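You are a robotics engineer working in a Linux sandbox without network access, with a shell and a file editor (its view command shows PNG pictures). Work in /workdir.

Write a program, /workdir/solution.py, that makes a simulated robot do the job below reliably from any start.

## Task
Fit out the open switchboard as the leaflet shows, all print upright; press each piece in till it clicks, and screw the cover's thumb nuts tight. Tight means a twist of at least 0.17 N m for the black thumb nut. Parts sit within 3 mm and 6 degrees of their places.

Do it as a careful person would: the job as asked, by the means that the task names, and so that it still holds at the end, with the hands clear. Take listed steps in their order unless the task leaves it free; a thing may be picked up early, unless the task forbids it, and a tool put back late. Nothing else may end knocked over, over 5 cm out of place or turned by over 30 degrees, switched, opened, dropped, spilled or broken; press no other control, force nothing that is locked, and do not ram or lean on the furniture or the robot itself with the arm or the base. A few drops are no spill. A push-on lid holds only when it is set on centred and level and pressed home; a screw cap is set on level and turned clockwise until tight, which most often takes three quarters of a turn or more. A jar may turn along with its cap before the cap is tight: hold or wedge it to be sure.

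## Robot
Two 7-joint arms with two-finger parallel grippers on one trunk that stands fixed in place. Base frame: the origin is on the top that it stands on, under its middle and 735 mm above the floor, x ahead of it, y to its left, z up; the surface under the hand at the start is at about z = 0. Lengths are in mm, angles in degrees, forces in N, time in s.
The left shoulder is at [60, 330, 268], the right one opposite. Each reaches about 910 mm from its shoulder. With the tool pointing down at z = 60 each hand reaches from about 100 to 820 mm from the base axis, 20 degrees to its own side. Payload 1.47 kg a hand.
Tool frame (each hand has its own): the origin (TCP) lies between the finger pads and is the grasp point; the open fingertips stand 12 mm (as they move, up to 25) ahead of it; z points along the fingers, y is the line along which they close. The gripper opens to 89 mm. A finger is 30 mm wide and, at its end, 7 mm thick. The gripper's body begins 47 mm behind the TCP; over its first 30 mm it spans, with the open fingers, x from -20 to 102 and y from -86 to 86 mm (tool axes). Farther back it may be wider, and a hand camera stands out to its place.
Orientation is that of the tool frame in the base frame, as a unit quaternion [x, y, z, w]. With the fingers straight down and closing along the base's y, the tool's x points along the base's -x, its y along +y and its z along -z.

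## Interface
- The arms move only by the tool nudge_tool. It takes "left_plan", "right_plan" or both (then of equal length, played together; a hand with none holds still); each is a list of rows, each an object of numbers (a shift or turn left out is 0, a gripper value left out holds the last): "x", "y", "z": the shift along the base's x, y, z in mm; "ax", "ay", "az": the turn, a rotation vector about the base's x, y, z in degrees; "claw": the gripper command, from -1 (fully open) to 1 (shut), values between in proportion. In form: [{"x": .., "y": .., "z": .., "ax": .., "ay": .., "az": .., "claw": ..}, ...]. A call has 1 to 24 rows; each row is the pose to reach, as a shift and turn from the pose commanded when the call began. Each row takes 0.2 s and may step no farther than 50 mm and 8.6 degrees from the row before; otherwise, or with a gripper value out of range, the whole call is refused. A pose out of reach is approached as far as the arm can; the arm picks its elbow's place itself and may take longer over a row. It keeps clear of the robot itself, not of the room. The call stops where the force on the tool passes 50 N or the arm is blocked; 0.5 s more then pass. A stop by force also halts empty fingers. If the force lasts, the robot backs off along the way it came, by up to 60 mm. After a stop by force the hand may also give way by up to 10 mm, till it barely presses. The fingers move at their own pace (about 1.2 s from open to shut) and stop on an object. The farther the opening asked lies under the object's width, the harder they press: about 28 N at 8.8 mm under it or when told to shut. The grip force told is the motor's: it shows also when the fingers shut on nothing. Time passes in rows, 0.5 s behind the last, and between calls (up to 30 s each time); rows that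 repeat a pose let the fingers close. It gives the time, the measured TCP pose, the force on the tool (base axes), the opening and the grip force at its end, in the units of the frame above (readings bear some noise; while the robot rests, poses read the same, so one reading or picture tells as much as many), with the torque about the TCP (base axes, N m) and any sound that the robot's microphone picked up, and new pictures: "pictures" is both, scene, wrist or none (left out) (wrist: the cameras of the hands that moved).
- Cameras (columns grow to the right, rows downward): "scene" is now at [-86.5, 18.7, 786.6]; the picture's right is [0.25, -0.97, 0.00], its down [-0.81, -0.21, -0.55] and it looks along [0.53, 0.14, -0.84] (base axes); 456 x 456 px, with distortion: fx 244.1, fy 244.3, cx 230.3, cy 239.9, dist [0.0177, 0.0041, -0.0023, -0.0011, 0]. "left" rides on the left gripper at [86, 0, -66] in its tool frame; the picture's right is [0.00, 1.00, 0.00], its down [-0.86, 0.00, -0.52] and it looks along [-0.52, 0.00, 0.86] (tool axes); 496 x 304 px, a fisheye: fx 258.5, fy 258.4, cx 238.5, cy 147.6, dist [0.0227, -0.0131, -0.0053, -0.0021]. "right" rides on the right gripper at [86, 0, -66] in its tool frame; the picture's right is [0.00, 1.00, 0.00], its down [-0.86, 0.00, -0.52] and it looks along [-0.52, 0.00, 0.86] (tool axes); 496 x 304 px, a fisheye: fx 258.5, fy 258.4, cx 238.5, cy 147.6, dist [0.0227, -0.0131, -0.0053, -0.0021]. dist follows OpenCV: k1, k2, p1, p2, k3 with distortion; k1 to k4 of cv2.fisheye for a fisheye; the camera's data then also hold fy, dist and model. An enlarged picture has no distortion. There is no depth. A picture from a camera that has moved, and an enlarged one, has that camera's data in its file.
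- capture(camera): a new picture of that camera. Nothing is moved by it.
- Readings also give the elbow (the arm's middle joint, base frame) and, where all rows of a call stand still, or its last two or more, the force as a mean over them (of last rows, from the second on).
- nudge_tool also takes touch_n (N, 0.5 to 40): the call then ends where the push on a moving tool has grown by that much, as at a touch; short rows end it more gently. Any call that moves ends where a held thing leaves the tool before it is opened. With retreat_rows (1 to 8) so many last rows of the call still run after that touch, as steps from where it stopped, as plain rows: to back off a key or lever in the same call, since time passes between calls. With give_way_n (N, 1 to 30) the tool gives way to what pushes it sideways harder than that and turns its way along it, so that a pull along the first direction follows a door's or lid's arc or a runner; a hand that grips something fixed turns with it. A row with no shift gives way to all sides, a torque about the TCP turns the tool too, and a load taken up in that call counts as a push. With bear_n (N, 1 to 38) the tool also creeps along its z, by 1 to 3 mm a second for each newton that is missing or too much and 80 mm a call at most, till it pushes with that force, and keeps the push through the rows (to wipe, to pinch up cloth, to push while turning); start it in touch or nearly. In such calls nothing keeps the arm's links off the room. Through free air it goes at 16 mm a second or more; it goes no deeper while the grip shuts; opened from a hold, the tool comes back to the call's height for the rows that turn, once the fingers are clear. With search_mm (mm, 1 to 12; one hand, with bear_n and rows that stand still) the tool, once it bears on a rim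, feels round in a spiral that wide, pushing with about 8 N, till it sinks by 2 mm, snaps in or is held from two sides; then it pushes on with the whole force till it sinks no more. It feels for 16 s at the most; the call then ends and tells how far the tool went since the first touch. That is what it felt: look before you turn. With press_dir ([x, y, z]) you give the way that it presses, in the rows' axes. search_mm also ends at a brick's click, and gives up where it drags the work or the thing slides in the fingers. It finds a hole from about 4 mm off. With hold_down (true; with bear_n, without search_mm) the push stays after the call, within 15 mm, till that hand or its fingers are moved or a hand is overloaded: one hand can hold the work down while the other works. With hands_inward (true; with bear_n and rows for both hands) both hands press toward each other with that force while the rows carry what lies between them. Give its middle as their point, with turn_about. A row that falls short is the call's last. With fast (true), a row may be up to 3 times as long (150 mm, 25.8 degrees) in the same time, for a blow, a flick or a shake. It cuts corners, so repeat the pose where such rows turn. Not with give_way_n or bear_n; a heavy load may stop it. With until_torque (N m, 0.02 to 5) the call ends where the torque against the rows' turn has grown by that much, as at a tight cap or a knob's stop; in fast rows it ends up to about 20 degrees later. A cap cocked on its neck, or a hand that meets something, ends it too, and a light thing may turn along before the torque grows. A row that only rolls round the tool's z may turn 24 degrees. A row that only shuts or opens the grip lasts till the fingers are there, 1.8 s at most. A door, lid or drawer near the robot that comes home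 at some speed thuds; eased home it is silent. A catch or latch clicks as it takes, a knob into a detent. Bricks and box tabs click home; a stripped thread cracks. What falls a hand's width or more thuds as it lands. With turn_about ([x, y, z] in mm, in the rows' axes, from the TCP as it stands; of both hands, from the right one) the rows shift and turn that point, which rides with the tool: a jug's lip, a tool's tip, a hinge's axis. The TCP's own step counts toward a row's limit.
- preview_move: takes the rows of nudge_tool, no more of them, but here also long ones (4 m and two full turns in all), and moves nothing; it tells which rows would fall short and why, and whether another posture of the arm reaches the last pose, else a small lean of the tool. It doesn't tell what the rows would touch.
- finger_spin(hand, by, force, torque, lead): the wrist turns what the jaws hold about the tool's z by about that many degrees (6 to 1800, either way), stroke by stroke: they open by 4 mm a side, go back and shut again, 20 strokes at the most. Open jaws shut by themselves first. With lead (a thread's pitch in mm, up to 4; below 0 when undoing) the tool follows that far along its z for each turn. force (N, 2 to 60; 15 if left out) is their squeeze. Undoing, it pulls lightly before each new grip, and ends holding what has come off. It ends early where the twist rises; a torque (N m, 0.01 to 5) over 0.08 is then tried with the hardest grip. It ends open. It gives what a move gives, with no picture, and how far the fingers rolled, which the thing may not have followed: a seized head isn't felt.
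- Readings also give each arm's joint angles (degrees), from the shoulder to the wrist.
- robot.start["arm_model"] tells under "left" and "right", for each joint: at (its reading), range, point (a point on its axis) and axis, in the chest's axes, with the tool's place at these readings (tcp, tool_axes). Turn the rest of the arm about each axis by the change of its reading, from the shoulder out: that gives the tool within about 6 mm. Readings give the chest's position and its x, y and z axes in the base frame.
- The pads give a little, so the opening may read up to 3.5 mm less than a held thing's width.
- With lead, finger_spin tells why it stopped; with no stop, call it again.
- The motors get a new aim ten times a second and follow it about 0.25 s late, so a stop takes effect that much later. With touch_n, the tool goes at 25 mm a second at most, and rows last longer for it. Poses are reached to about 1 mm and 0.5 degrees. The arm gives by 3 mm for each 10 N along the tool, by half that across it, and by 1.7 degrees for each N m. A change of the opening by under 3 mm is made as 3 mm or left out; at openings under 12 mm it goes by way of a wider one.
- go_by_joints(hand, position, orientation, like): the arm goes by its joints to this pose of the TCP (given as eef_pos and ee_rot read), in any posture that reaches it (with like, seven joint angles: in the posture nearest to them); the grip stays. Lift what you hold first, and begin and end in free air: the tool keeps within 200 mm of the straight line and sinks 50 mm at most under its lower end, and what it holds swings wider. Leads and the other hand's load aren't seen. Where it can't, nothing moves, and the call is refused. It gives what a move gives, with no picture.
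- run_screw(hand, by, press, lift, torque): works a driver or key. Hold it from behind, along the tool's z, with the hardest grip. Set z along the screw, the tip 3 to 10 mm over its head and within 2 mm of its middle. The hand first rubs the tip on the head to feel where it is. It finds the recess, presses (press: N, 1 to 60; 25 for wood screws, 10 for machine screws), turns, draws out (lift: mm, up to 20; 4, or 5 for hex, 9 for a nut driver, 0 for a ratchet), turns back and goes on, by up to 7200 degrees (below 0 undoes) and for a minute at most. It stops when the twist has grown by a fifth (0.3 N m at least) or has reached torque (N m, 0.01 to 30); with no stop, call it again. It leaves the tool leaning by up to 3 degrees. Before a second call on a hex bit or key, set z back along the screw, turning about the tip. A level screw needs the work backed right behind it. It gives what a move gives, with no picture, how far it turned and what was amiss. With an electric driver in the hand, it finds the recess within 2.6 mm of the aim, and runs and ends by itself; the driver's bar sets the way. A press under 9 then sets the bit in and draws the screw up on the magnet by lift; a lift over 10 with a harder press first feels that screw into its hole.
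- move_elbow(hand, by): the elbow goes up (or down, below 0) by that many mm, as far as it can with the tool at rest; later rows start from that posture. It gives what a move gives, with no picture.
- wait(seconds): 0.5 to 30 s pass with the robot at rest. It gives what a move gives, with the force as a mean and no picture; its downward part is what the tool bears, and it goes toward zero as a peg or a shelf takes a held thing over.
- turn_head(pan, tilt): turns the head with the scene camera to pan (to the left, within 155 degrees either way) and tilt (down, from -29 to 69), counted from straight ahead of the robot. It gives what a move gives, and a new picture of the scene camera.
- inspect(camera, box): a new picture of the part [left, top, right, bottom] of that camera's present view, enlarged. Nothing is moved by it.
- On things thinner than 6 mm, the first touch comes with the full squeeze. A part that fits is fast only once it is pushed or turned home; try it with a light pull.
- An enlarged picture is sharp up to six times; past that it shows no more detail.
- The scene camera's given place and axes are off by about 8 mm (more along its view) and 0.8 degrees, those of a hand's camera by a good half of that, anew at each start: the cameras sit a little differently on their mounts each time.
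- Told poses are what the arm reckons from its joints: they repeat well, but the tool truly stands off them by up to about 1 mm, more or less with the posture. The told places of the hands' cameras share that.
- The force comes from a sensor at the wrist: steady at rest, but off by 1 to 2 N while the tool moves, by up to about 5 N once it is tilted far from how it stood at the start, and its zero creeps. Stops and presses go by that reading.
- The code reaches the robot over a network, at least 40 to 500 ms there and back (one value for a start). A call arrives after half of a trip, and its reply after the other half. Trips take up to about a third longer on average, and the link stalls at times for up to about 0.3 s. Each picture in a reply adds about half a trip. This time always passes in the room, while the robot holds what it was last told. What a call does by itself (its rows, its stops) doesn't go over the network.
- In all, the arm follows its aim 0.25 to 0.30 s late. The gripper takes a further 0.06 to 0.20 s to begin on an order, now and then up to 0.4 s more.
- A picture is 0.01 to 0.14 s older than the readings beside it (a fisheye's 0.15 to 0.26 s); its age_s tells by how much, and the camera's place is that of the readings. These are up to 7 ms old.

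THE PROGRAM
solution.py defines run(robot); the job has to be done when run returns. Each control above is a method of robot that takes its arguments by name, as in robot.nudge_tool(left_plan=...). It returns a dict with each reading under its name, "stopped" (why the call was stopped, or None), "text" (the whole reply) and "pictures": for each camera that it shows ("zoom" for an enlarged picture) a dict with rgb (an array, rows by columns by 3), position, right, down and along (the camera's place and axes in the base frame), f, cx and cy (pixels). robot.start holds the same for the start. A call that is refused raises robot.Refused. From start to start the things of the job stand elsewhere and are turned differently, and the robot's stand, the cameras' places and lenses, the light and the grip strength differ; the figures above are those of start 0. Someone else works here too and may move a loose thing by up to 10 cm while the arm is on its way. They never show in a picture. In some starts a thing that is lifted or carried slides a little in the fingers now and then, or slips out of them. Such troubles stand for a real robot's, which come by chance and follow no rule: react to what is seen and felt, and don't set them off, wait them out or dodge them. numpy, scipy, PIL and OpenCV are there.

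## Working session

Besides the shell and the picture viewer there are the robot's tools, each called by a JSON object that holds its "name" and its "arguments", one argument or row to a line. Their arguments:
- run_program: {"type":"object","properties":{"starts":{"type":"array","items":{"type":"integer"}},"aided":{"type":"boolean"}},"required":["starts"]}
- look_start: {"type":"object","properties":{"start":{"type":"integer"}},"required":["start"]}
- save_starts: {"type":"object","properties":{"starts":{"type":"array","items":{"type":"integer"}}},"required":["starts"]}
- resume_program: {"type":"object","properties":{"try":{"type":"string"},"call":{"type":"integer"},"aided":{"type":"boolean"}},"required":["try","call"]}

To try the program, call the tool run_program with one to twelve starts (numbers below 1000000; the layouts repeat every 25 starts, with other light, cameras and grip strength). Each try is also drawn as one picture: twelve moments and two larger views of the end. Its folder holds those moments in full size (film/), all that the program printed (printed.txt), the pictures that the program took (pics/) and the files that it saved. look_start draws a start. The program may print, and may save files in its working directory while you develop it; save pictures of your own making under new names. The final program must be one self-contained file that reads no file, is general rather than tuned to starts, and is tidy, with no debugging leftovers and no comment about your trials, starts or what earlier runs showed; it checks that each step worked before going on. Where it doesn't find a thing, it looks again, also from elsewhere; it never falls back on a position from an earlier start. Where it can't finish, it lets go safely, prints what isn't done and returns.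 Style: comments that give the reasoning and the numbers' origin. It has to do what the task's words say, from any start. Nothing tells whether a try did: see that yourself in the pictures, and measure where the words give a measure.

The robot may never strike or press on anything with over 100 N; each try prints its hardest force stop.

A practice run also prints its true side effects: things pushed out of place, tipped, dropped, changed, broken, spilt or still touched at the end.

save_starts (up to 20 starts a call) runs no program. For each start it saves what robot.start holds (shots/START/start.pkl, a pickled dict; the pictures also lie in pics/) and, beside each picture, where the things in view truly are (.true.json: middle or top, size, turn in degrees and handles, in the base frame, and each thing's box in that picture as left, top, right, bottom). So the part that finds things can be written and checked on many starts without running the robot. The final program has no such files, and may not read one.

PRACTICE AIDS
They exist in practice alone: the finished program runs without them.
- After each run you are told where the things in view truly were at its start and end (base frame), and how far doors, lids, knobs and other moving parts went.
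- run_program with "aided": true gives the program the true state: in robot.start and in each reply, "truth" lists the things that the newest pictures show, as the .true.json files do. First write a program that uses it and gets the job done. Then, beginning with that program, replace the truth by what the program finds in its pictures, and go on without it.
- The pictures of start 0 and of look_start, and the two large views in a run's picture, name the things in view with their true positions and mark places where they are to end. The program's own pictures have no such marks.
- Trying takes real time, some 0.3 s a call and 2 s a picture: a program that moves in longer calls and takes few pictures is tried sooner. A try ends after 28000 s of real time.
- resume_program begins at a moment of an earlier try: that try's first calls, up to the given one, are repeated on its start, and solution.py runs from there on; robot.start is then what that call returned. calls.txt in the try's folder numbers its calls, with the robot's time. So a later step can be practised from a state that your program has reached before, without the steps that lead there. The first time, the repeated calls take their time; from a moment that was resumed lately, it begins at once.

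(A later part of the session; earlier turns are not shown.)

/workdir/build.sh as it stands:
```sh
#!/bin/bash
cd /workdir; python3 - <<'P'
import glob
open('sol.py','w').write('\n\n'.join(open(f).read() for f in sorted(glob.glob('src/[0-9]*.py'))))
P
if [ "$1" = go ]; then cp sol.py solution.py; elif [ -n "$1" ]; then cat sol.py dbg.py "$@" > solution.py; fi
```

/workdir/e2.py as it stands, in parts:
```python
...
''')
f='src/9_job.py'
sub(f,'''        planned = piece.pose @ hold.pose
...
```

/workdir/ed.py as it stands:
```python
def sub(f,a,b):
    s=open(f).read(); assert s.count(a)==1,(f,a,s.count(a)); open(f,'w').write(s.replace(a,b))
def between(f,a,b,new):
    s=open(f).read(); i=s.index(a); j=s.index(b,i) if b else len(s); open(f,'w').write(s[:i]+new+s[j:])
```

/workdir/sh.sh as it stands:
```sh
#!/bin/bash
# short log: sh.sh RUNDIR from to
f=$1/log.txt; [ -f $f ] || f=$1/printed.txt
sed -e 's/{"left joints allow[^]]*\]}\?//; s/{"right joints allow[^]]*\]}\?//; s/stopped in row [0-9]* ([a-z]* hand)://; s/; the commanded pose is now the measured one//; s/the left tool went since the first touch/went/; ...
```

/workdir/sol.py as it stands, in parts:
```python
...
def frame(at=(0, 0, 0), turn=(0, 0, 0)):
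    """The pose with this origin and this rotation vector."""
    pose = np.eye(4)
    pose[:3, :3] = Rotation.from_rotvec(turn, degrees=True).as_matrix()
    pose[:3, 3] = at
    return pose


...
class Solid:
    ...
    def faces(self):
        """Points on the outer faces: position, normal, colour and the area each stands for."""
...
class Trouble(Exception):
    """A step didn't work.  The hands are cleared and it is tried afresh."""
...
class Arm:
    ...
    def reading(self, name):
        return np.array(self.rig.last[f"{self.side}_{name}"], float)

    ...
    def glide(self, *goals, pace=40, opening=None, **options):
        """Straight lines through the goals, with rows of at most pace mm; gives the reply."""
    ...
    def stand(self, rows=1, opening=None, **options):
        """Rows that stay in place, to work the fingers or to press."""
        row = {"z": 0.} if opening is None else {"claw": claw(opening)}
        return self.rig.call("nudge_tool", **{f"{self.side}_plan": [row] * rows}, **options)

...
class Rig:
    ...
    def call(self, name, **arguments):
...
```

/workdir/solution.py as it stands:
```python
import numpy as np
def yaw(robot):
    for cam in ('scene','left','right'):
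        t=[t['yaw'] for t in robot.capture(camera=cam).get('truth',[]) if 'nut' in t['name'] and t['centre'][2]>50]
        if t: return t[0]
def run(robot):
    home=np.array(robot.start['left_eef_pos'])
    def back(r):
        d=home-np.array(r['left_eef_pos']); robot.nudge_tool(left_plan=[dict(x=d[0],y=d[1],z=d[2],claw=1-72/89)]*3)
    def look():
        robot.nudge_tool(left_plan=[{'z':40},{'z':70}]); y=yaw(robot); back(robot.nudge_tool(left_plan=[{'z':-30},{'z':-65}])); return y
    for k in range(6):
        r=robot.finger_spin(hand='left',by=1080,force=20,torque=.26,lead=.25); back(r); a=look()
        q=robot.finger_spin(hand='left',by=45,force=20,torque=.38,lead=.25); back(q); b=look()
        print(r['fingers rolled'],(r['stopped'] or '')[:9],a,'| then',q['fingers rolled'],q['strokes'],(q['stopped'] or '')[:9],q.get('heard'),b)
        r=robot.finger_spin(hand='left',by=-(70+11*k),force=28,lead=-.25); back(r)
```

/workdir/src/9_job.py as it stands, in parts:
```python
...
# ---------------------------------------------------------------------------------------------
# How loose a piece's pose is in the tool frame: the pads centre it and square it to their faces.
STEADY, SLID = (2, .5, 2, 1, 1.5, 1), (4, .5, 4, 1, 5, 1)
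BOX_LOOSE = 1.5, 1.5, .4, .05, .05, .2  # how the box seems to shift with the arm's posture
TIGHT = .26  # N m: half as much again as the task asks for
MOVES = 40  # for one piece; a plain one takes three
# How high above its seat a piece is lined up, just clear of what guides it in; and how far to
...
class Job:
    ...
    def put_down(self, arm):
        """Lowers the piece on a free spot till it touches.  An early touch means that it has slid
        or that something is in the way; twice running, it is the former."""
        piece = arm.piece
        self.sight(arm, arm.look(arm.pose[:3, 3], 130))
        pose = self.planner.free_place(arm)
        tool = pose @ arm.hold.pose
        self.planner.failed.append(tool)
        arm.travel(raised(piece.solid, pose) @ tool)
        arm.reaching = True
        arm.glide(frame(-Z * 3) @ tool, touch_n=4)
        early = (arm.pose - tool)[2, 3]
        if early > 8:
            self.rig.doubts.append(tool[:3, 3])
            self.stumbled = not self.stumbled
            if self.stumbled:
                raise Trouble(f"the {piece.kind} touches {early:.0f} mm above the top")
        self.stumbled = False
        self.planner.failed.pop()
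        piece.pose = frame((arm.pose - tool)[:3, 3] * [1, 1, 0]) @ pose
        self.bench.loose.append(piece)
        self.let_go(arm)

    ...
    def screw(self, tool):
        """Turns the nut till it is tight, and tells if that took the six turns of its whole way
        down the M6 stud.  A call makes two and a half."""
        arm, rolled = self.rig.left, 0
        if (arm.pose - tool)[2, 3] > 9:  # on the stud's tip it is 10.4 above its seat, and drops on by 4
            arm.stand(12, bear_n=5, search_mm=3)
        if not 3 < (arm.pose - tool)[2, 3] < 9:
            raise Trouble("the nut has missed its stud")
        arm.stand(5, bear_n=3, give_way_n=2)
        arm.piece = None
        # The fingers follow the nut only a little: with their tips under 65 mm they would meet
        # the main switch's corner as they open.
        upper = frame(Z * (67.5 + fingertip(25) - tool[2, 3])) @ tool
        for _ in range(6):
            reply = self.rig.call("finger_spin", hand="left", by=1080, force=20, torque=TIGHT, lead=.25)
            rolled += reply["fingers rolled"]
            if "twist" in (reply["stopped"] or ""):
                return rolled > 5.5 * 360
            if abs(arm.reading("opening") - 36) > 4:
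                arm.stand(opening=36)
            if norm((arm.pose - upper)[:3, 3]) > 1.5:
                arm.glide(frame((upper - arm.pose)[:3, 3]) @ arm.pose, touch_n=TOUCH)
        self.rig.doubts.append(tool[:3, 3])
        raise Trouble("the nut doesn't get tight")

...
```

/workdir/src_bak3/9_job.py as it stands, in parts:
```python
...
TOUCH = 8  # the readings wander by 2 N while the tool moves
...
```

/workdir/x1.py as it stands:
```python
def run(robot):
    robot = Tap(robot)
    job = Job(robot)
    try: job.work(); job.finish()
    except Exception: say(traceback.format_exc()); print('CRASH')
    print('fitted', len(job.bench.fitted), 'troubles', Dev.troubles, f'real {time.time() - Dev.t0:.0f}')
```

```bash
cd /workdir && cp -r src src_bak5 && python3 - <<'P'
from ed import *
f='src/9_job.py'
between(f,'''        for _ in range(6):
            reply = self.rig.call("finger_spin"''','''        self.rig.doubts.append(tool[:3, 3])
        raise Trouble("the nut doesn't get tight")''','''        for _ in range(8):
            reply = self.rig.call("finger_spin", hand="left", by=1080, force=20, torque=TIGHT, lead=.25)
            rolled += reply["fingers rolled"]
            whole_way = rolled > 5.5 * 360
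            if abs(arm.reading("opening") - 36) > 4:
                arm.stand(opening=36)
            if norm((arm.pose - upper)[:3, 3]) > 1.5:
                arm.glide(frame((upper - arm.pose)[:3, 3]) @ arm.pose, touch_n=TOUCH)
            if "twist" in (reply["stopped"] or "") and (whole_way or reply["fingers rolled"] < 20):
                self.rig.call("finger_spin", hand="left", by=45, force=20, torque=NIP, lead=.25)
                return whole_way
''')
sub(f,'''TIGHT = .26  # N m: half as much again as the task asks for
''','''# Twists in N m.  The first is half as much again as the task asks for.  The reading chatters by
# 0.07 while the wrist rolls, so a stop may come early; a short stroke to the second makes up for it.
TIGHT, NIP = .26, .38
''')
sub(f,'''# How loose a piece's pose is in the tool frame: the pads centre it and square it to their faces.
STEADY, SLID = (2, .5, 2, 1, 1.5, 1), (4, .5, 4, 1, 5, 1)''','''# How loose a piece's pose is in the tool frame: the pads centre it and square it to their faces.
STEADY, SLID = (2, 1.5, 2, 1, 1.5, 1), (4, 1.5, 4, 1, 5, 1)''')
P
cat src/3_vision.py
```

```text
# ---------------------------------------------------------------------------------------------
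# Pictures: colours, edges, and fitting a shape to them.
# ---------------------------------------------------------------------------------------------
# Each colour from glare through full light to deep shade, as measured on the pieces: (log
# brightness, log red/green, log blue/green) against the picture's white.
SHADES = {
    WOOD: [(-.21, .1, -.11), (-.33, .15, -.19), (-.53, .2, -.26), (-.98, .22, -.3), (-1.4, .23, -.3)],
    WHITE: [(.11, -.01, .01), (.01, 0, 0), (-.23, .02, -.03), (-.4, .06, -.08), (-.63, .09, -.11)],
    DARK: [(-.45, .01, -.01), (-.8, .03, -.03), (-1.26, .07, -.07), (-1.9, .06, -.05)],
    ORANGE: [(-.11, .26, -.09), (-.26, .39, -.2), (-.37, .47, -.31), (-.83, .55, -.51), (-1.2, .68, -.87)],
    RED: [(-.13, .27, -.01), (-.35, .43, -.05), (-.51, .65, -.1), (-.94, .74, -.22), (-1.2, .82, -.25)],
    YELLOW: [(-.06, .08, -.16), (-.15, .14, -.28), (-.25, .18, -.4), (-.36, .2, -.53), (-.75, .26, -.82)],
    GREEN: [(-.18, -.12, -.09), (-.46, -.26, -.23), (-.61, -.4, -.32), (-.73, -.48, -.38), (-1.3, -.42, -.43)],
    BLUE: [(-.24, -.04, .07), (-.4, -.15, .19), (-.5, -.25, .27), (-.83, -.35, .33), (-1.4, -.22, .2)],
    KHAKI: [(.01, .01, -.07), (-.14, .03, -.11), (-.28, .04, -.16), (-.57, .07, -.25)],
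    RUST: [(-.75, .16, -.05), (-1, .22, -.08), (-1.3, .28, -.13)],  # the scrap tray
}
LOOK_LOW, LOOK_STEP, LOOK_COUNT = np.array([[-2.2, -.8, -1.2], [.08, .015, .015], [32, 128, 128]], np.float32)


@functools.cache
def colour_table():
    """How well each colour suits (0 to 255) a grid of looks."""
    looks = np.indices(LOOK_COUNT.astype(int), np.float32).reshape(3, -1).T * LOOK_STEP + LOOK_LOW
    table = np.zeros((len(looks), len(COLOURS)), np.float32)
    for colour, knots in SHADES.items():
        shades = np.vstack([np.linspace(a, b, 4) for a, b in zip(knots, knots[1:])]).astype(np.float32)
        for shade in shades:
            # The hue scatters more in the shade, where grain tells, and in strong colours.
            scatter = .018 + .025 * max(-shade[0], 0) + .06 * norm(shade[1:])
            off = (((looks - shade) / np.float32([.15, scatter, scatter])) ** 2).sum(1)
            table[:, colour] = np.maximum(table[:, colour], (1 + off / 8) ** -5.5 / scatter)  # Student's t
    table /= table.max(1, keepdims=True)  # so a look that two colours share counts for both
    table[:, METAL] = .5  # it mirrors whatever is near, so it speaks neither for nor against
    return (table * 255).astype(np.uint8).reshape(*LOOK_COUNT.astype(int), -1)


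class Camera:
    """A hand camera: how it truly sits against its told place, and its colour cast."""

    def __init__(self):
        self.error, self.calibrated, self.white = np.eye(4), False, None

    def balance(self, views):
        """The white pieces are the bluest things on the wooden top."""
        pixels = np.vstack([view.rgb[::4, ::4].reshape(-1, 3) for view in views]).astype(float)
        low, high = np.percentile(pixels[:, 2], (90, 98))
        self.white = pixels[(pixels[:, 2] >= low) & (pixels[:, 2] <= high)].mean(0)


class View:
    """An enlarged picture (these have no distortion) and the hands that may stand in it."""

    def __init__(self, picture, camera, hands):
        self.rgb, self.camera, self.hands = picture["rgb"], camera, hands
        u, _, vt = np.linalg.svd(np.column_stack([picture[k] for k in ("right", "down", "along")]))
        self.told = from_axes(picture["position"], *(u @ vt).T)
        self.f, self.centre = picture["f"], np.array([picture["cx"], picture["cy"]])
        self.size = np.array(self.rgb.shape[1::-1])

    @property
    def pose(self):
        return self.told @ self.camera.error

    def project(self, points):
        """Pixels of base-frame points, and the millimetres that a pixel spans there."""
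        q = put(inv(self.pose), points)
        scale = np.maximum(q[:, 2], 1) / self.f
        return q[:, :2] / scale[:, None] + self.centre, scale

    def rays(self, pixels):
        return unit(np.c_[(pixels - self.centre) / self.f, np.ones(len(pixels))]) @ self.pose[:3, :3].T

    def takes_in(self, centre, radius):
        """Whether any of this ball is in the picture."""
        pixels, scale = self.project([centre])
        return (abs(pixels - self.size / 2) < self.size / 2 + radius / scale).all()

    def colours(self):
        smooth = cv2.GaussianBlur(self.rgb.astype(np.float32), (0, 0), 1)
        looks = np.log((smooth / np.float32(self.camera.white) + .03) / 1.03) \
            @ np.float32([[1 / 3, 1, 0], [1 / 3, -1, -1], [1 / 3, 0, 1]])
        cells = np.clip(np.rint((looks - LOOK_LOW) / LOOK_STEP), 0, LOOK_COUNT - 1).astype(int)
        return colour_table()[cells[..., 0], cells[..., 1], cells[..., 2]]

    def slopes(self):
        """Gradients across and down; the root evens out their size in light and shade."""
        smooth = cv2.GaussianBlur(np.sqrt(self.rgb.astype(np.float32) * 255), (0, 0), 1)
        return [cv2.Sobel(smooth, -1, *d, scale=1 / 8) for d in ((1, 0), (0, 1))]

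    def lines(self):
        """How clear an edge there is (0 to 255) along each of six level directions."""
        middle = self.pose[:3, 3] + 300 * self.pose[:3, 2]
        ways = [[np.cos(a), np.sin(a), 0] for a in np.arange(6) * np.pi / 6]
        (gx, gy), lines = self.slopes, []
        for tx, ty in np.float32(unit(self.project(middle + ways)[0] - self.centre)):
            strength = norm(gy * tx - gx * ty, axis=2) - 2 * norm(gx * tx + gy * ty, axis=2)
            lines.append(cv2.dilate(np.uint8(np.clip(strength - 1, 0, 2.5) * 102), np.ones((3, 3))))
        return lines

    def open_sky(self):
        """255 where no hand stands in the picture."""
        rows, columns = np.indices(self.size[::-1] // 8) * 8 + 4
        rays = self.rays(np.c_[columns.ravel(), rows.ravel()])
        free = self.sees(self.pose[:3, 3] + rays * 200, []).reshape(rows.shape)
        free = cv2.erode(free.astype(np.uint8) * 255, np.ones((3, 3)))
        return cv2.resize(free, tuple(self.size), interpolation=cv2.INTER_NEAREST)

    def sees(self, points, things):
        """Which base-frame points are in the picture and behind no hand and none of things."""
        pixels, _ = self.project(points)
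        seen = ((pixels > 3) & (pixels < self.size - 4)).all(1)
        eye = self.pose[:3, 3]
        for solid, pose in things + self.hands:
            rays, to = unit(points - eye), put(pose, solid.centre) - eye
            near = seen & (to @ to - (rays @ to) ** 2 < solid.radius ** 2)
            if near.any():
                back = inv(pose)
                seen[near] = ~solid.hides(put(back, points[near]), put(back, eye))
        return seen


def edge_clues(view, solid, pose, others, reach):
    """For each edge point in sight: how the picture's edge moves with a shift and a turn of the
    solid about its centre, and where within reach (mm) the picture has edges, and how clear."""
    local, n, m, ridge = solid.edges
    eye = view.pose[:3, 3]
    sight = unit(put(inv(pose), eye) - local)
    points, along = put(pose, local), np.cross(n, m)
    # An edge seen nearly end on has no direction in the picture.
    use = (~ridge | (np.maximum((sight * n).sum(1), (sight * m).sum(1)) > 0)) \
        & (abs((sight * along).sum(1)) < .97)
    use[use] = view.sees(points[use], [(solid, pose)] + others)
    if use.sum() < 8:
        return None
    points, along = points[use], along[use] @ pose[:3, :3].T
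    across = unit(np.cross(along, points - eye))
    pixels, scale = view.project(points)
    step = view.project(points + across)[0] - pixels
    tangent = unit(view.project(points + along)[0] - pixels)
    offsets = np.linspace(-reach, reach, int(np.clip(2.5 * reach / scale.mean(), 9, 41)))
    where = (pixels[:, None] + offsets[:, None] * step[:, None]).astype(np.float32)
    gx, gy = (cv2.remap(g, where, None, cv2.INTER_CUBIC) for g in view.slopes)
    tx, ty = tangent.T[:, :, None, None].astype(np.float32)
    strength = norm(gy * tx - gx * ty, axis=2) - norm(gx * tx + gy * ty, axis=2)
    a, b, c = strength[:, :-2], strength[:, 1:-1], strength[:, 2:]
    found = offsets[1:-1] + (offsets[1] - offsets[0]) * (a - c) / np.minimum(a - 2 * b + c, -1e-6) / 2
    clarity = np.where((b > a) & (b >= c), np.clip((b - 1) / 8, 0, 1), 0)  # grain stays under 1
    best = np.argsort(-clarity, 1)[:, :5]
    lever = np.radians(np.cross(points - put(pose, solid.centre), across))
    return (np.c_[across, lever], np.take_along_axis(np.clip(found, -reach, reach), best, 1),
            np.take_along_axis(clarity, best, 1), scale)


def fit(views, solid, pose, others=(), loose=(5, 5, 5, 5, 5, 5), axes=np.eye(4), reaches=(5, 2.5, 1.5)):
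    """The pose near the given one at which the solid's edges lie on the pictures' edges, and
    the share of its edges that then do.  loose is how far it is expected to be off, as a shift
    along and a turn about the given axes."""
    centre = put(pose, solid.centre)
    views = [view for view in views if view.takes_in(centre, solid.radius)]
    # The arm's told pose is off by some 0.1 degrees with its posture, so each of several views
    # may see the solid shifted by that much.  These shifts follow the pose's six unknowns.
    drifts = [.002 * norm(view.pose[:3, 3] - centre) if len(views) > 1 else .01 for view in views]
    prior = np.diag(np.r_[loose, np.repeat(drifts, 3)] ** -2.)
    basis = np.kron(np.eye(2), axes[:3, :3])
    prior[:6, :6] = basis @ prior[:6, :6] @ basis.T
    total, share = np.zeros(len(prior)), 0.
    for reach in reaches:
        clues = []
        for k, view in enumerate(views):
            own = slice(6 + 3 * k, 9 + 3 * k)
            clue = edge_clues(view, solid, frame(total[own]) @ pose, list(others), reach)
            if clue:
                moves = np.zeros((len(clue[0]), len(total)))
                moves[:, :6], moves[:, own] = clue[0], clue[0][:, :3]
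                clues.append((moves, *clue[1:]))
        if not clues:
            return pose, 0.
        moves, found, clarity, scale = map(np.concatenate, zip(*clues))
        change = np.zeros(len(total))
        # Every edge in reach pulls, weighted by how near it is, and that nearness is asked for
        # more and more strictly; so a wrong first match doesn't stick.
        for spread in np.geomspace(reach / 2, reach / 5, 8):
            spread = np.maximum(spread, .7 * scale)[:, None]
            match = clarity * np.exp(-((found - (moves @ change)[:, None]) / spread) ** 2 / 2)
            weight = match / (match.sum(1, keepdims=True) + .1) / spread ** 2
            weight *= .2  # neighbouring points share their errors: five count as one
            change = np.linalg.solve(moves.T @ (moves * weight.sum(1)[:, None]) + prior,
                                     moves.T @ (weight * found).sum(1) - prior @ total)
        total += change
        pose = frame(change[:3]) @ turned(pose, put(pose, solid.centre), change[3:6])
        miss = (found - (moves @ change)[:, None]) / np.maximum(.5, .8 * scale)[:, None]
        share = (np.minimum(3 * clarity, 1) * np.exp(-miss ** 2 / 2)).max(1).mean()
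    return pose, share


def colour_votes(views, solid, pose, others=()):
    """For each colour: the area in sight (mm2, summed over the views) that should have it, and
    how much of that does."""
    local, normals, paint, area = solid.faces
    points = put(pose, local)
    due, met = np.zeros((2, len(COLOURS)))
    for view in views:
        facing = (unit(put(inv(pose), view.pose[:3, 3]) - local) * normals).sum(1)
        use = facing > .1
        use[use] = view.sees(points[use], [(solid, pose)] + list(others))
        column, row = np.rint(view.project(points[use])[0]).astype(int).T
        shown = area[use] * facing[use]
        due += np.bincount(paint[use], shown, len(COLOURS))
        met += np.bincount(paint[use], shown * view.colours[row, column, paint[use]] / 255, len(COLOURS))
    return due, met


class Slices:
    """Level cuts through the room: how far all the views agree that a spot has a colour.  A top
    face shows sharply in the cut at its own height and is blurred in all others."""
    CELL = 2.0

    def __init__(self, views, middle, radius):
        self.views, self.cuts = views, {}
        self.corner = np.array(middle[:2]) - radius
        self.count = int(2 * radius / self.CELL)

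    def cells(self, points):
        """Rows and columns of base-frame points; those outside go to the border."""
        cells = np.rint((points[..., :2] - self.corner) / self.CELL).astype(int)
        return tuple(np.moveaxis(np.clip(cells, 0, self.count - 1), -1, 0)[::-1])

    def lay(self, view, image, height):
        """An image of this view laid on the level plane, and where the view shows that plane."""
        plane = np.array([[self.CELL, 0, self.corner[0]], [0, self.CELL, self.corner[1]],
                          [0, 0, height], [0, 0, 1]])
        lens = np.array([[view.f, 0, view.centre[0]], [0, view.f, view.centre[1]], [0, 0, 1]])
        laid, seen = cv2.split(cv2.warpPerspective(
            cv2.merge([image, view.open_sky]), lens @ inv(view.pose)[:3] @ plane,
            (self.count, self.count), flags=cv2.INTER_LINEAR | cv2.WARP_INVERSE_MAP))
        return laid * (seen == 255), seen == 255

    def cut(self, height, colour):
        key = 3 * round(height / 3), colour
        if key not in self.cuts:
            chance, seen = map(np.array, zip(*(self.lay(view, view.colours[..., colour], key[0])
                                               for view in self.views)))
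            mean = chance.sum(0, np.float32) / np.maximum(seen.sum(0, np.uint8), 1)
            least = np.where(seen, chance, 255).min(0)
            self.cuts[key] = np.where(seen.any(0), (mean + least) / 510, np.float32(.49))
        return self.cuts[key]

    def line_cuts(self, height):
        key = 3 * round(height / 3), "lines"
        if key not in self.cuts:
            self.cuts[key] = np.zeros((6, self.count, self.count), np.float32)
            for k, cut in enumerate(self.cuts[key]):
                clear, seen = map(np.array, zip(*(self.lay(view, view.lines[k], key[0]) for view in self.views)))
                cut += clear.sum(0, np.float32) / np.maximum(seen.sum(0, np.uint8), 1) / 255
        return self.cuts[key]

    def bare(self):
        """Where some view sees the wooden top."""
        wood = np.max([self.lay(view, view.colours[..., WOOD], 0)[0] for view in self.views], 0)
        _, labels, stats, _ = cv2.connectedComponentsWithStats(np.uint8(wood > 200), connectivity=4)
        return (wood > 200) & (stats[labels, cv2.CC_STAT_AREA] > 400)  # not specks, such as rust

    def grown(self, cells, radius):
        """The cells within this distance of the given ones."""
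        return cv2.distanceTransform(np.uint8(~cells), cv2.DIST_L2, 5) <= radius / self.CELL

    def tops(self, things):
        """The height of the known things over each cell."""
        tops = np.zeros((self.count, self.count), np.float32)
        for solid, pose in things:
            points = put(pose, solid.skin)
            np.maximum.at(tops, self.cells(points), points[:, 2])
        return cv2.morphologyEx(tops, cv2.MORPH_CLOSE, np.ones((3, 3)))

    def large(self, tops):
        """Whatever is unknown and covers a disc of 90 mm is no small piece: the floor, a leaflet,
        the scrap tray.  The tray's wall, which is much like the entry plate, goes with it."""
        large = self.grown(~self.grown(self.bare | self.grown(tops > 0, 30), 45), 45)
        return large | self.grown(large & (self.cut(0, RUST) > .9), 22)

    def search(self, solid, up, height, within):
        """Scores and poses of the solid, resting this way up at this height, where its top faces
        have their colours and edges, and a rim around them has other colours."""
        pattern = [(spot + Z * height, *more) for spot, *more in top_pattern(solid, tuple(up))]
        rest = frame(Z * height) @ standing(solid, up)
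        anchor, _, colour, _ = pattern[0]
        yaws = np.radians(np.arange(0, 360, min(6, 250 / solid.radius)))
        cells = np.flatnonzero((self.cut(anchor[2], colour) > (.5 if colour == WHITE else .1)) & within)
        cell, yaw = (a.ravel().astype(np.int32) for a in np.meshgrid(cells, np.arange(len(yaws))))
        score = np.zeros(len(cell), np.float32)
        for k, (spot, sign, colour, way) in enumerate(pattern):
            shift = complex(*(spot - anchor)[:2]) * np.exp(1j * yaws) / self.CELL
            shift = np.rint(shift.imag) * self.count + np.rint(shift.real)
            if colour is None:
                cut = self.line_cuts(spot[2])
                shift += np.rint((way + yaws) * 6 / np.pi) % 6 * self.count ** 2
            else:
                cut = self.cut(spot[2], colour)
            score += sign * cut.take(cell + shift.astype(np.int32)[yaw], mode="clip")
            if k % 18 == 17:  # drop the hopeless early; a perfect match scores 2 for each 3 spots
                keep = score > .2 * (k - 8)
                cell, yaw, score = cell[keep], yaw[keep], score[keep]
        score *= 1.5 / len(pattern)
        facing = np.exp(1j * yaws[yaw])
        origin = complex(*self.corner) + self.CELL * (cell % self.count + 1j * (cell // self.count)) \
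            - facing * complex(*anchor[:2])
        middle = origin + facing * complex(*put(rest, solid.centre)[:2])
        poses, hits = [], np.zeros(len(score))
        while score.max(initial=0) > 0:
            k = score.argmax()
            poses.append((score[k], frame([origin[k].real, origin[k].imag, 0], Z * np.degrees(yaws[yaw[k]])) @ rest))
            near = abs(middle - middle[k]) < max(solid.radius / 2, 15)
            hits += near
            score[near & (abs(facing - facing[k]) < .7) | (hits > 1)] = 0  # two turns for one place
        return poses


@functools.cache
def top_pattern(solid, way_up, count=48):
    """What shows of a resting solid from above, as (spot, sign, colour, direction), by turns: a
    spot just under a top face, one just outside of it, and one on an edge."""
    local, normals, paint, area = solid.faces
    back = inv(rest := standing(solid, way_up))
    eye = put(back, [0, 0, 1e5])
    up = (normals @ way_up > .7) & ~solid.hides(local, eye) & (paint != METAL)
    spots, paint, area = put(rest, local[up]), paint[up], area[up]
    rim = np.vstack([spots + (2.5 + solid.step / 2) * way for way in (X, Y, -X, -Y)])
    outside = (solid.distance(put(back, rim - Z)) > 2) & ~solid.hides(put(back, rim), eye)
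    rim, rim_paint = rim[outside], np.tile(paint, 4)[outside]
    # A thin top is easily missed, while a spot a little deeper is covered from all sides.
    blocks = solid.block_at(local[up] - .02 * normals[up])
    spots[:, 2] -= np.minimum(solid.half[blocks] @ np.abs(way_up), 3)
    local, n, m, _ = solid.edges
    along = np.cross(n, m) @ rest[:3, :3].T
    level = (abs(along[:, 2]) < .2) & (np.maximum(n @ way_up, m @ way_up) > .7) & ~solid.hides(local, eye)
    edges, ways = put(rest, local[level]), np.arctan2(along[level, 1], along[level, 0])
    # A small patch of colour says more than its area.
    shares = np.bincount(paint, area, len(COLOURS)) ** .4
    dice = np.random.default_rng(0)
    inner, outer = (dice.choice(len(p), count, p=p / p.sum()) for p in (
        shares[c] / np.bincount(c)[c] for c in (paint, rim_paint)))
    # The first spot anchors the search: it is the one nearest to the middle.
    inner = np.roll(inner, -int(norm((spots[inner] - put(rest, solid.centre))[:, :2], axis=1).argmin()))
    return [entry for i, o, e in zip(inner, outer, dice.choice(len(edges), count)) for entry in (
        (spots[i], 1, paint[i], None), (rim[o], -1, rim_paint[o], None), (edges[e], 1, None, ways[e]))]
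```

```bash
cd /workdir && ./build.sh x1.py && python3 -c "import ast;ast.parse(open('solution.py').read())" && python3 -m pyflakes sol.py 2>/dev/null
```

```text
(no output)
```

{"name": "run_program", "arguments": {
  "starts": [119,115,122,110]
}}

```text
start 119: the program ran to its end; ended at 1652 s after 617 calls; force stops 0; side effects: none; picture: runs/039_start119/film.png
truly, at the start (base frame, mm): grey front cover middle [712.0, 622.0, 11.0], turned 135.0 degrees; cable entry plate middle [778.0, 305.0, 5.0], turned -105.0 degrees; red main switch middle [377.0, 53.0, 18.0], turned 174.0 degrees; black leakage switch middle [145.0, 236.0, 18.0], turned 123.0 degrees; surge protector base middle [271.0, 95.0, 18.0], turned 141.0 degrees; orange surge cartridge middle [293.0, -16.0, 7.0], turned 23.0 degrees; orange surge cartridge middle [210.0, 146.0, 7.0], turned 109.0 degrees; green circuit breaker middle [457.0, 48.0, 38.0], turned 45.0 degrees; green circuit breaker middle [305.0, 218.0, 38.0], turned 43.0 degrees; blue circuit breaker middle [498.0, 68.0, 38.0], turned 39.0 degrees; yellow circuit breaker middle [380.0, 125.0, 38.0], turned 45.0 degrees; blue circuit breaker middle [411.0, 175.0, 38.0], turned 65.0 degrees; yellow circuit breaker middle [328.0, 271.0, 38.0], turned 53.0 degrees; blue neutral bar middle [599.0, 194.0, 5.0], turned -37.0 degrees; green earth bar middle [531.0, 114.0, 5.0], turned -76.0 degrees; black thumb nut middle [823.0, 388.0, 9.0], turned 20.0 degrees
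truly, at the end (base frame, mm): grey front cover middle [509.0, 369.0, 64.0], turned 45.0 degrees; cable entry plate middle [444.0, 432.0, 35.0], turned 45.0 degrees; red main switch middle [432.0, 291.0, 45.0], turned 45.0 degrees; black leakage switch middle [458.0, 316.0, 45.0], turned 45.0 degrees; surge protector base middle [483.0, 342.0, 35.0], turned 45.0 degrees; orange surge cartridge middle [489.0, 348.0, 56.0], turned 45.0 degrees; orange surge cartridge middle [477.0, 336.0, 56.0], turned -136.0 degrees; green circuit breaker middle [515.0, 374.0, 45.0], turned 46.0 degrees; green circuit breaker middle [503.0, 361.0, 45.0], turned 45.0 degrees; blue circuit breaker middle [528.0, 387.0, 45.0], turned 45.0 degrees; yellow circuit breaker middle [541.0, 400.0, 45.0], turned 45.0 degrees; blue circuit breaker middle [554.0, 413.0, 45.0], turned 45.0 degrees; yellow circuit breaker middle [567.0, 426.0, 45.0], turned 45.0 degrees; blue neutral bar middle [404.0, 353.0, 37.0], turned 45.0 degrees; green earth bar middle [524.0, 473.0, 37.0], turned 45.0 degrees; black thumb nut middle [580.0, 503.0, 65.0], turned 165.0 degrees
fitted 19 troubles 7 real 2504

start 115: the program ran to its end; ended at 1558 s after 544 calls; force stops 0; side effects: none; picture: runs/039_start115/film.png
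truly, at the start (base frame, mm): grey front cover middle [692.0, 675.0, 11.0], turned 133.0 degrees; cable entry plate middle [778.0, 377.0, 17.0], turned 140.0 degrees; red main switch middle [281.0, 155.0, 38.0], turned 35.0 degrees; black leakage switch middle [106.0, 227.0, 18.0], turned 131.0 degrees; surge protector base middle [276.0, 21.0, 18.0], turned 78.0 degrees; orange surge cartridge middle [446.0, 4.0, 7.0], turned 135.0 degrees; orange surge cartridge middle [319.0, -125.0, 7.0], turned 12.0 degrees; green circuit breaker middle [366.0, 62.0, 38.0], turned 11.0 degrees; green circuit breaker middle [304.0, 363.0, 38.0], turned 8.0 degrees; blue circuit breaker middle [534.0, 109.0, 38.0], turned 30.0 degrees; yellow circuit breaker middle [392.0, 122.0, 38.0], turned 44.0 degrees; blue circuit breaker middle [421.0, 162.0, 38.0], turned 46.0 degrees; yellow circuit breaker middle [346.0, 257.0, 38.0], turned 34.0 degrees; blue neutral bar middle [605.0, 215.0, 5.0], turned 73.0 degrees; green earth bar middle [674.0, 303.0, 5.0], turned -90.0 degrees; black thumb nut middle [664.0, 513.0, 9.0], turned 5.0 degrees
truly, at the end (base frame, mm): grey front cover middle [509.0, 369.0, 64.0], turned 45.0 degrees; cable entry plate middle [444.0, 432.0, 35.0], turned -135.0 degrees; red main switch middle [432.0, 291.0, 45.0], turned 45.0 degrees; black leakage switch middle [458.0, 316.0, 45.0], turned 45.0 degrees; surge protector base middle [483.0, 342.0, 35.0], turned 45.0 degrees; orange surge cartridge middle [489.0, 348.0, 56.0], turned 45.0 degrees; orange surge cartridge middle [477.0, 336.0, 57.0], turned 46.0 degrees; green circuit breaker middle [503.0, 361.0, 45.0], turned 45.0 degrees; green circuit breaker middle [515.0, 374.0, 45.0],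 turned 45.0 degrees; blue circuit breaker middle [528.0, 387.0, 45.0], turned 44.0 degrees; yellow circuit breaker middle [541.0, 400.0, 45.0], turned 44.0 degrees; blue circuit breaker middle [554.0, 413.0, 45.0], turned 45.0 degrees; yellow circuit breaker middle [567.0, 426.0, 45.0], turned 45.0 degrees; blue neutral bar middle [404.0, 353.0, 37.0], turned 45.0 degrees; green earth bar middle [524.0, 473.0, 37.0], turned 45.0 degrees; black thumb nut middle [374.0, 296.0, 65.0], turned -38.0 degrees
fitted 19 troubles 1 real 2274

start 122: the program ran to its end; ended at 1570 s after 640 calls; force stops 0; side effects: db way4 on the floor; picture: runs/039_start122/film.png
truly, at the start (base frame, mm): grey front cover middle [807.0, 559.0, 11.0], turned 134.0 degrees; cable entry plate middle [725.0, 422.0, 17.0], turned 122.0 degrees; red main switch middle [276.0, 22.0, 18.0], turned -122.0 degrees; black leakage switch middle [359.0, -76.0, 18.0], turned -62.0 degrees; surge protector base middle [226.0, 206.0, 28.0], turned 36.0 degrees; orange surge cartridge middle [267.0, 135.0, 7.0], turned -134.0 degrees; orange surge cartridge middle [649.0, 260.0, 7.0], turned -146.0 degrees; green circuit breaker middle [459.0, 38.0, 38.0], turned 33.0 degrees; green circuit breaker middle [317.0, 303.0, 38.0], turned 44.0 degrees; blue circuit breaker middle [499.0, 92.0, 38.0], turned 40.0 degrees; yellow circuit breaker middle [371.0, 144.0, 38.0], turned 47.0 degrees; blue circuit breaker middle [430.0, 195.0, 38.0], turned 34.0 degrees; yellow circuit breaker middle [336.0, 237.0, 38.0], turned 45.0 degrees; blue neutral bar middle [760.0, 299.0, 5.0], turned 47.0 degrees; green earth bar middle [204.0, 323.0, 5.0], turned 160.0 degrees; black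 thumb nut middle [689.0, 388.0, 9.0], turned 80.0 degrees
truly, at the end (base frame, mm): grey front cover middle [807.0, 559.0, 11.0], turned 134.0 degrees; cable entry plate middle [444.0, 432.0, 35.0], turned -135.0 degrees; red main switch middle [432.0, 291.0, 45.0], turned 45.0 degrees; black leakage switch middle [458.0, 316.0, 45.0], turned 45.0 degrees; surge protector base middle [483.0, 342.0, 35.0], turned 45.0 degrees; orange surge cartridge middle [477.0, 336.0, 56.0], turned 44.0 degrees; orange surge cartridge middle [489.0, 348.0, 56.0], turned -135.0 degrees; green circuit breaker middle [503.0, 361.0, 45.0], turned 45.0 degrees; green circuit breaker middle [515.0, 374.0, 45.0], turned 45.0 degrees; blue circuit breaker middle [528.0, 387.0, 45.0], turned 45.0 degrees; yellow circuit breaker middle [541.0, 400.0, 45.0], turned 45.0 degrees; blue circuit breaker middle [1325.0, -51.0, -726.0], turned -38.0 degrees; yellow circuit breaker middle [334.0, 239.0, 38.0], turned 44.0 degrees; blue neutral bar middle [404.0, 353.0, 37.0], turned 45.0 degrees; green earth bar middle [524.0, 473.0, 37.0], turned 45.0 degrees; black thumb nut middle [689.0, 388.0, 9.0], turned 80.0 degrees
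fitted 12 troubles 7 real 2732

start 110: the program ran to its end; ended at 1667 s after 640 calls; force stops 0; side effects: none; picture: runs/039_start110/film.png
truly, at the start (base frame, mm): grey front cover middle [804.0, 566.0, 11.0], turned 135.0 degrees; cable entry plate middle [792.0, 289.0, 17.0], turned -137.0 degrees; red main switch middle [345.0, 76.0, 38.0], turned 45.0 degrees; black leakage switch middle [309.0, 7.0, 18.0], turned 93.0 degrees; surge protector base middle [181.0, 238.0, 18.0], turned -125.0 degrees; orange surge cartridge middle [344.0, -92.0, 7.0], turned -16.0 degrees; orange surge cartridge middle [571.0, 191.0, 7.0], turned -69.0 degrees; green circuit breaker middle [430.0, 23.0, 38.0], turned 36.0 degrees; green circuit breaker middle [284.0, 228.0, 38.0], turned 46.0 degrees; blue circuit breaker middle [493.0, 90.0, 38.0], turned 35.0 degrees; yellow circuit breaker middle [366.0, 156.0, 38.0], turned 41.0 degrees; blue circuit breaker middle [414.0, 177.0, 38.0], turned 44.0 degrees; yellow circuit breaker middle [301.0, 296.0, 38.0], turned 46.0 degrees; blue neutral bar middle [248.0, 135.0, 5.0], turned -132.0 degrees; green earth bar middle [655.0, 279.0, 5.0], turned 100.0 degrees; black thumb nut middle [509.0, 163.0, 9.0], turned 42.0 degrees
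truly, at the end (base frame, mm): grey front cover middle [509.0, 368.0, 64.0], turned 45.0 degrees; cable entry plate middle [445.0, 431.0, 35.0], turned -135.0 degrees; red main switch middle [432.0, 290.0, 45.0], turned 45.0 degrees; black leakage switch middle [458.0, 316.0, 45.0], turned 45.0 degrees; surge protector base middle [483.0, 342.0, 35.0], turned 45.0 degrees; orange surge cartridge middle [477.0, 336.0, 56.0], turned 45.0 degrees; orange surge cartridge middle [489.0, 348.0, 56.0], turned -135.0 degrees; green circuit breaker middle [503.0, 361.0, 45.0], turned 45.0 degrees; green circuit breaker middle [516.0, 374.0, 45.0], turned 45.0 degrees; blue circuit breaker middle [528.0, 387.0, 45.0], turned 45.0 degrees; yellow circuit breaker middle [541.0, 400.0, 45.0], turned 44.0 degrees; blue circuit breaker middle [554.0, 413.0, 45.0], turned 45.0 degrees; yellow circuit breaker middle [567.0, 426.0, 45.0], turned 45.0 degrees; blue neutral bar middle [404.0, 353.0, 37.0], turned 45.0 degrees; green earth bar middle [524.0, 473.0, 37.0], turned 45.0 degrees; black thumb nut middle [374.0, 296.0, 65.0], turned 128.0 degrees
fitted 19 troubles 7 real 2599
```

```bash
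cd /workdir; for s in 122 119 110 115; do echo == $s; ./sh.sh runs/039_start$s 0 99999 200 | grep -E "TROUBLE|SURVEY|thud"; done
```

```text
== 122
[0] SURVEY
[93] TROUBLE At the green bar: it found no way there; nothing moved.
[99] TROUBLE At the green bar: the green bar has left the fingers.
[232] TROUBLE At the surge base: the fingers stopped at 0.0 mm on the surge base.
[254] TROUBLE At the surge base: the surge base sits badly in the fingers.
[353] TROUBLE At the green breaker: the green breaker has left the fingers.
[447] TROUBLE At the blue breaker: the blue breaker has left the fingers.
[476] t1085 go_by_ l [414.6 145.2 189.9] [-223.3 -90.2 189.9] F [-0.2, 0.7, 0.2] o 12.4 g 1.1 stopped (left hand): the held thing left the tool {'heard': 'thud'}
[476] TROUBLE At the blue breaker: the blue breaker has left the fingers.
[477] t1086 l [411.3 185.9 246. ] [-196.9 -59.1 246. ] F [-0.1, 1.0, -0.1] o 0.0 g 21.0 {'heard': 'thud'}
[487] SURVEY
[522] SURVEY
[564] SURVEY
[607] SURVEY
== 119
[0] SURVEY
[104] TROUBLE At the entry plate: the fingers stopped at 25.6 mm on the entry plate.
[119] TROUBLE At the entry plate: the fingers stopped at 25.9 mm on the entry plate.
[134] TROUBLE At the entry plate: the fingers stopped at 25.6 mm on the entry plate.
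[149] TROUBLE At the entry plate: the fingers stopped at 25.6 mm on the entry plate.
[346] TROUBLE At the green breaker: the green breaker sits badly in the fingers.
[491] t1217 l [820.9 388.9 129.5] [ 234.6 -207.3 129.5] F [0.5, 0.5, 1.3] o 0.0 g 11.7 the held thing left the tool {'heard': 'thud'}
[491] TROUBLE At the nut: the nut has left the fingers.
[507] t1249 l [822.1 389.2 129.8] [ 235.7 -207.9 129.8] F [0.7, -0.2, 0.5] o 21.2 g 1.4 {'heard': 'thud'}
[507] TROUBLE At the nut: the nut has left the fingers.
== 110
[0] SURVEY
[187] TROUBLE At the surge base: it found no way there; nothing moved.
[191] TROUBLE At the surge base: it found no way there; nothing moved.
[194] TROUBLE At the surge base: it found no way there; nothing moved.
[197] TROUBLE At the surge base: it found no way there; nothing moved.
[202] TROUBLE At the surge base: the right hand stopped short: None.
[229] TROUBLE At the surge base: the right hand stopped short: None.
[257] TROUBLE At the surge base: the right hand stopped short: None.
== 115
[0] SURVEY
[92] TROUBLE At the green bar: the fingers stopped at 0.0 mm on the green bar.
```

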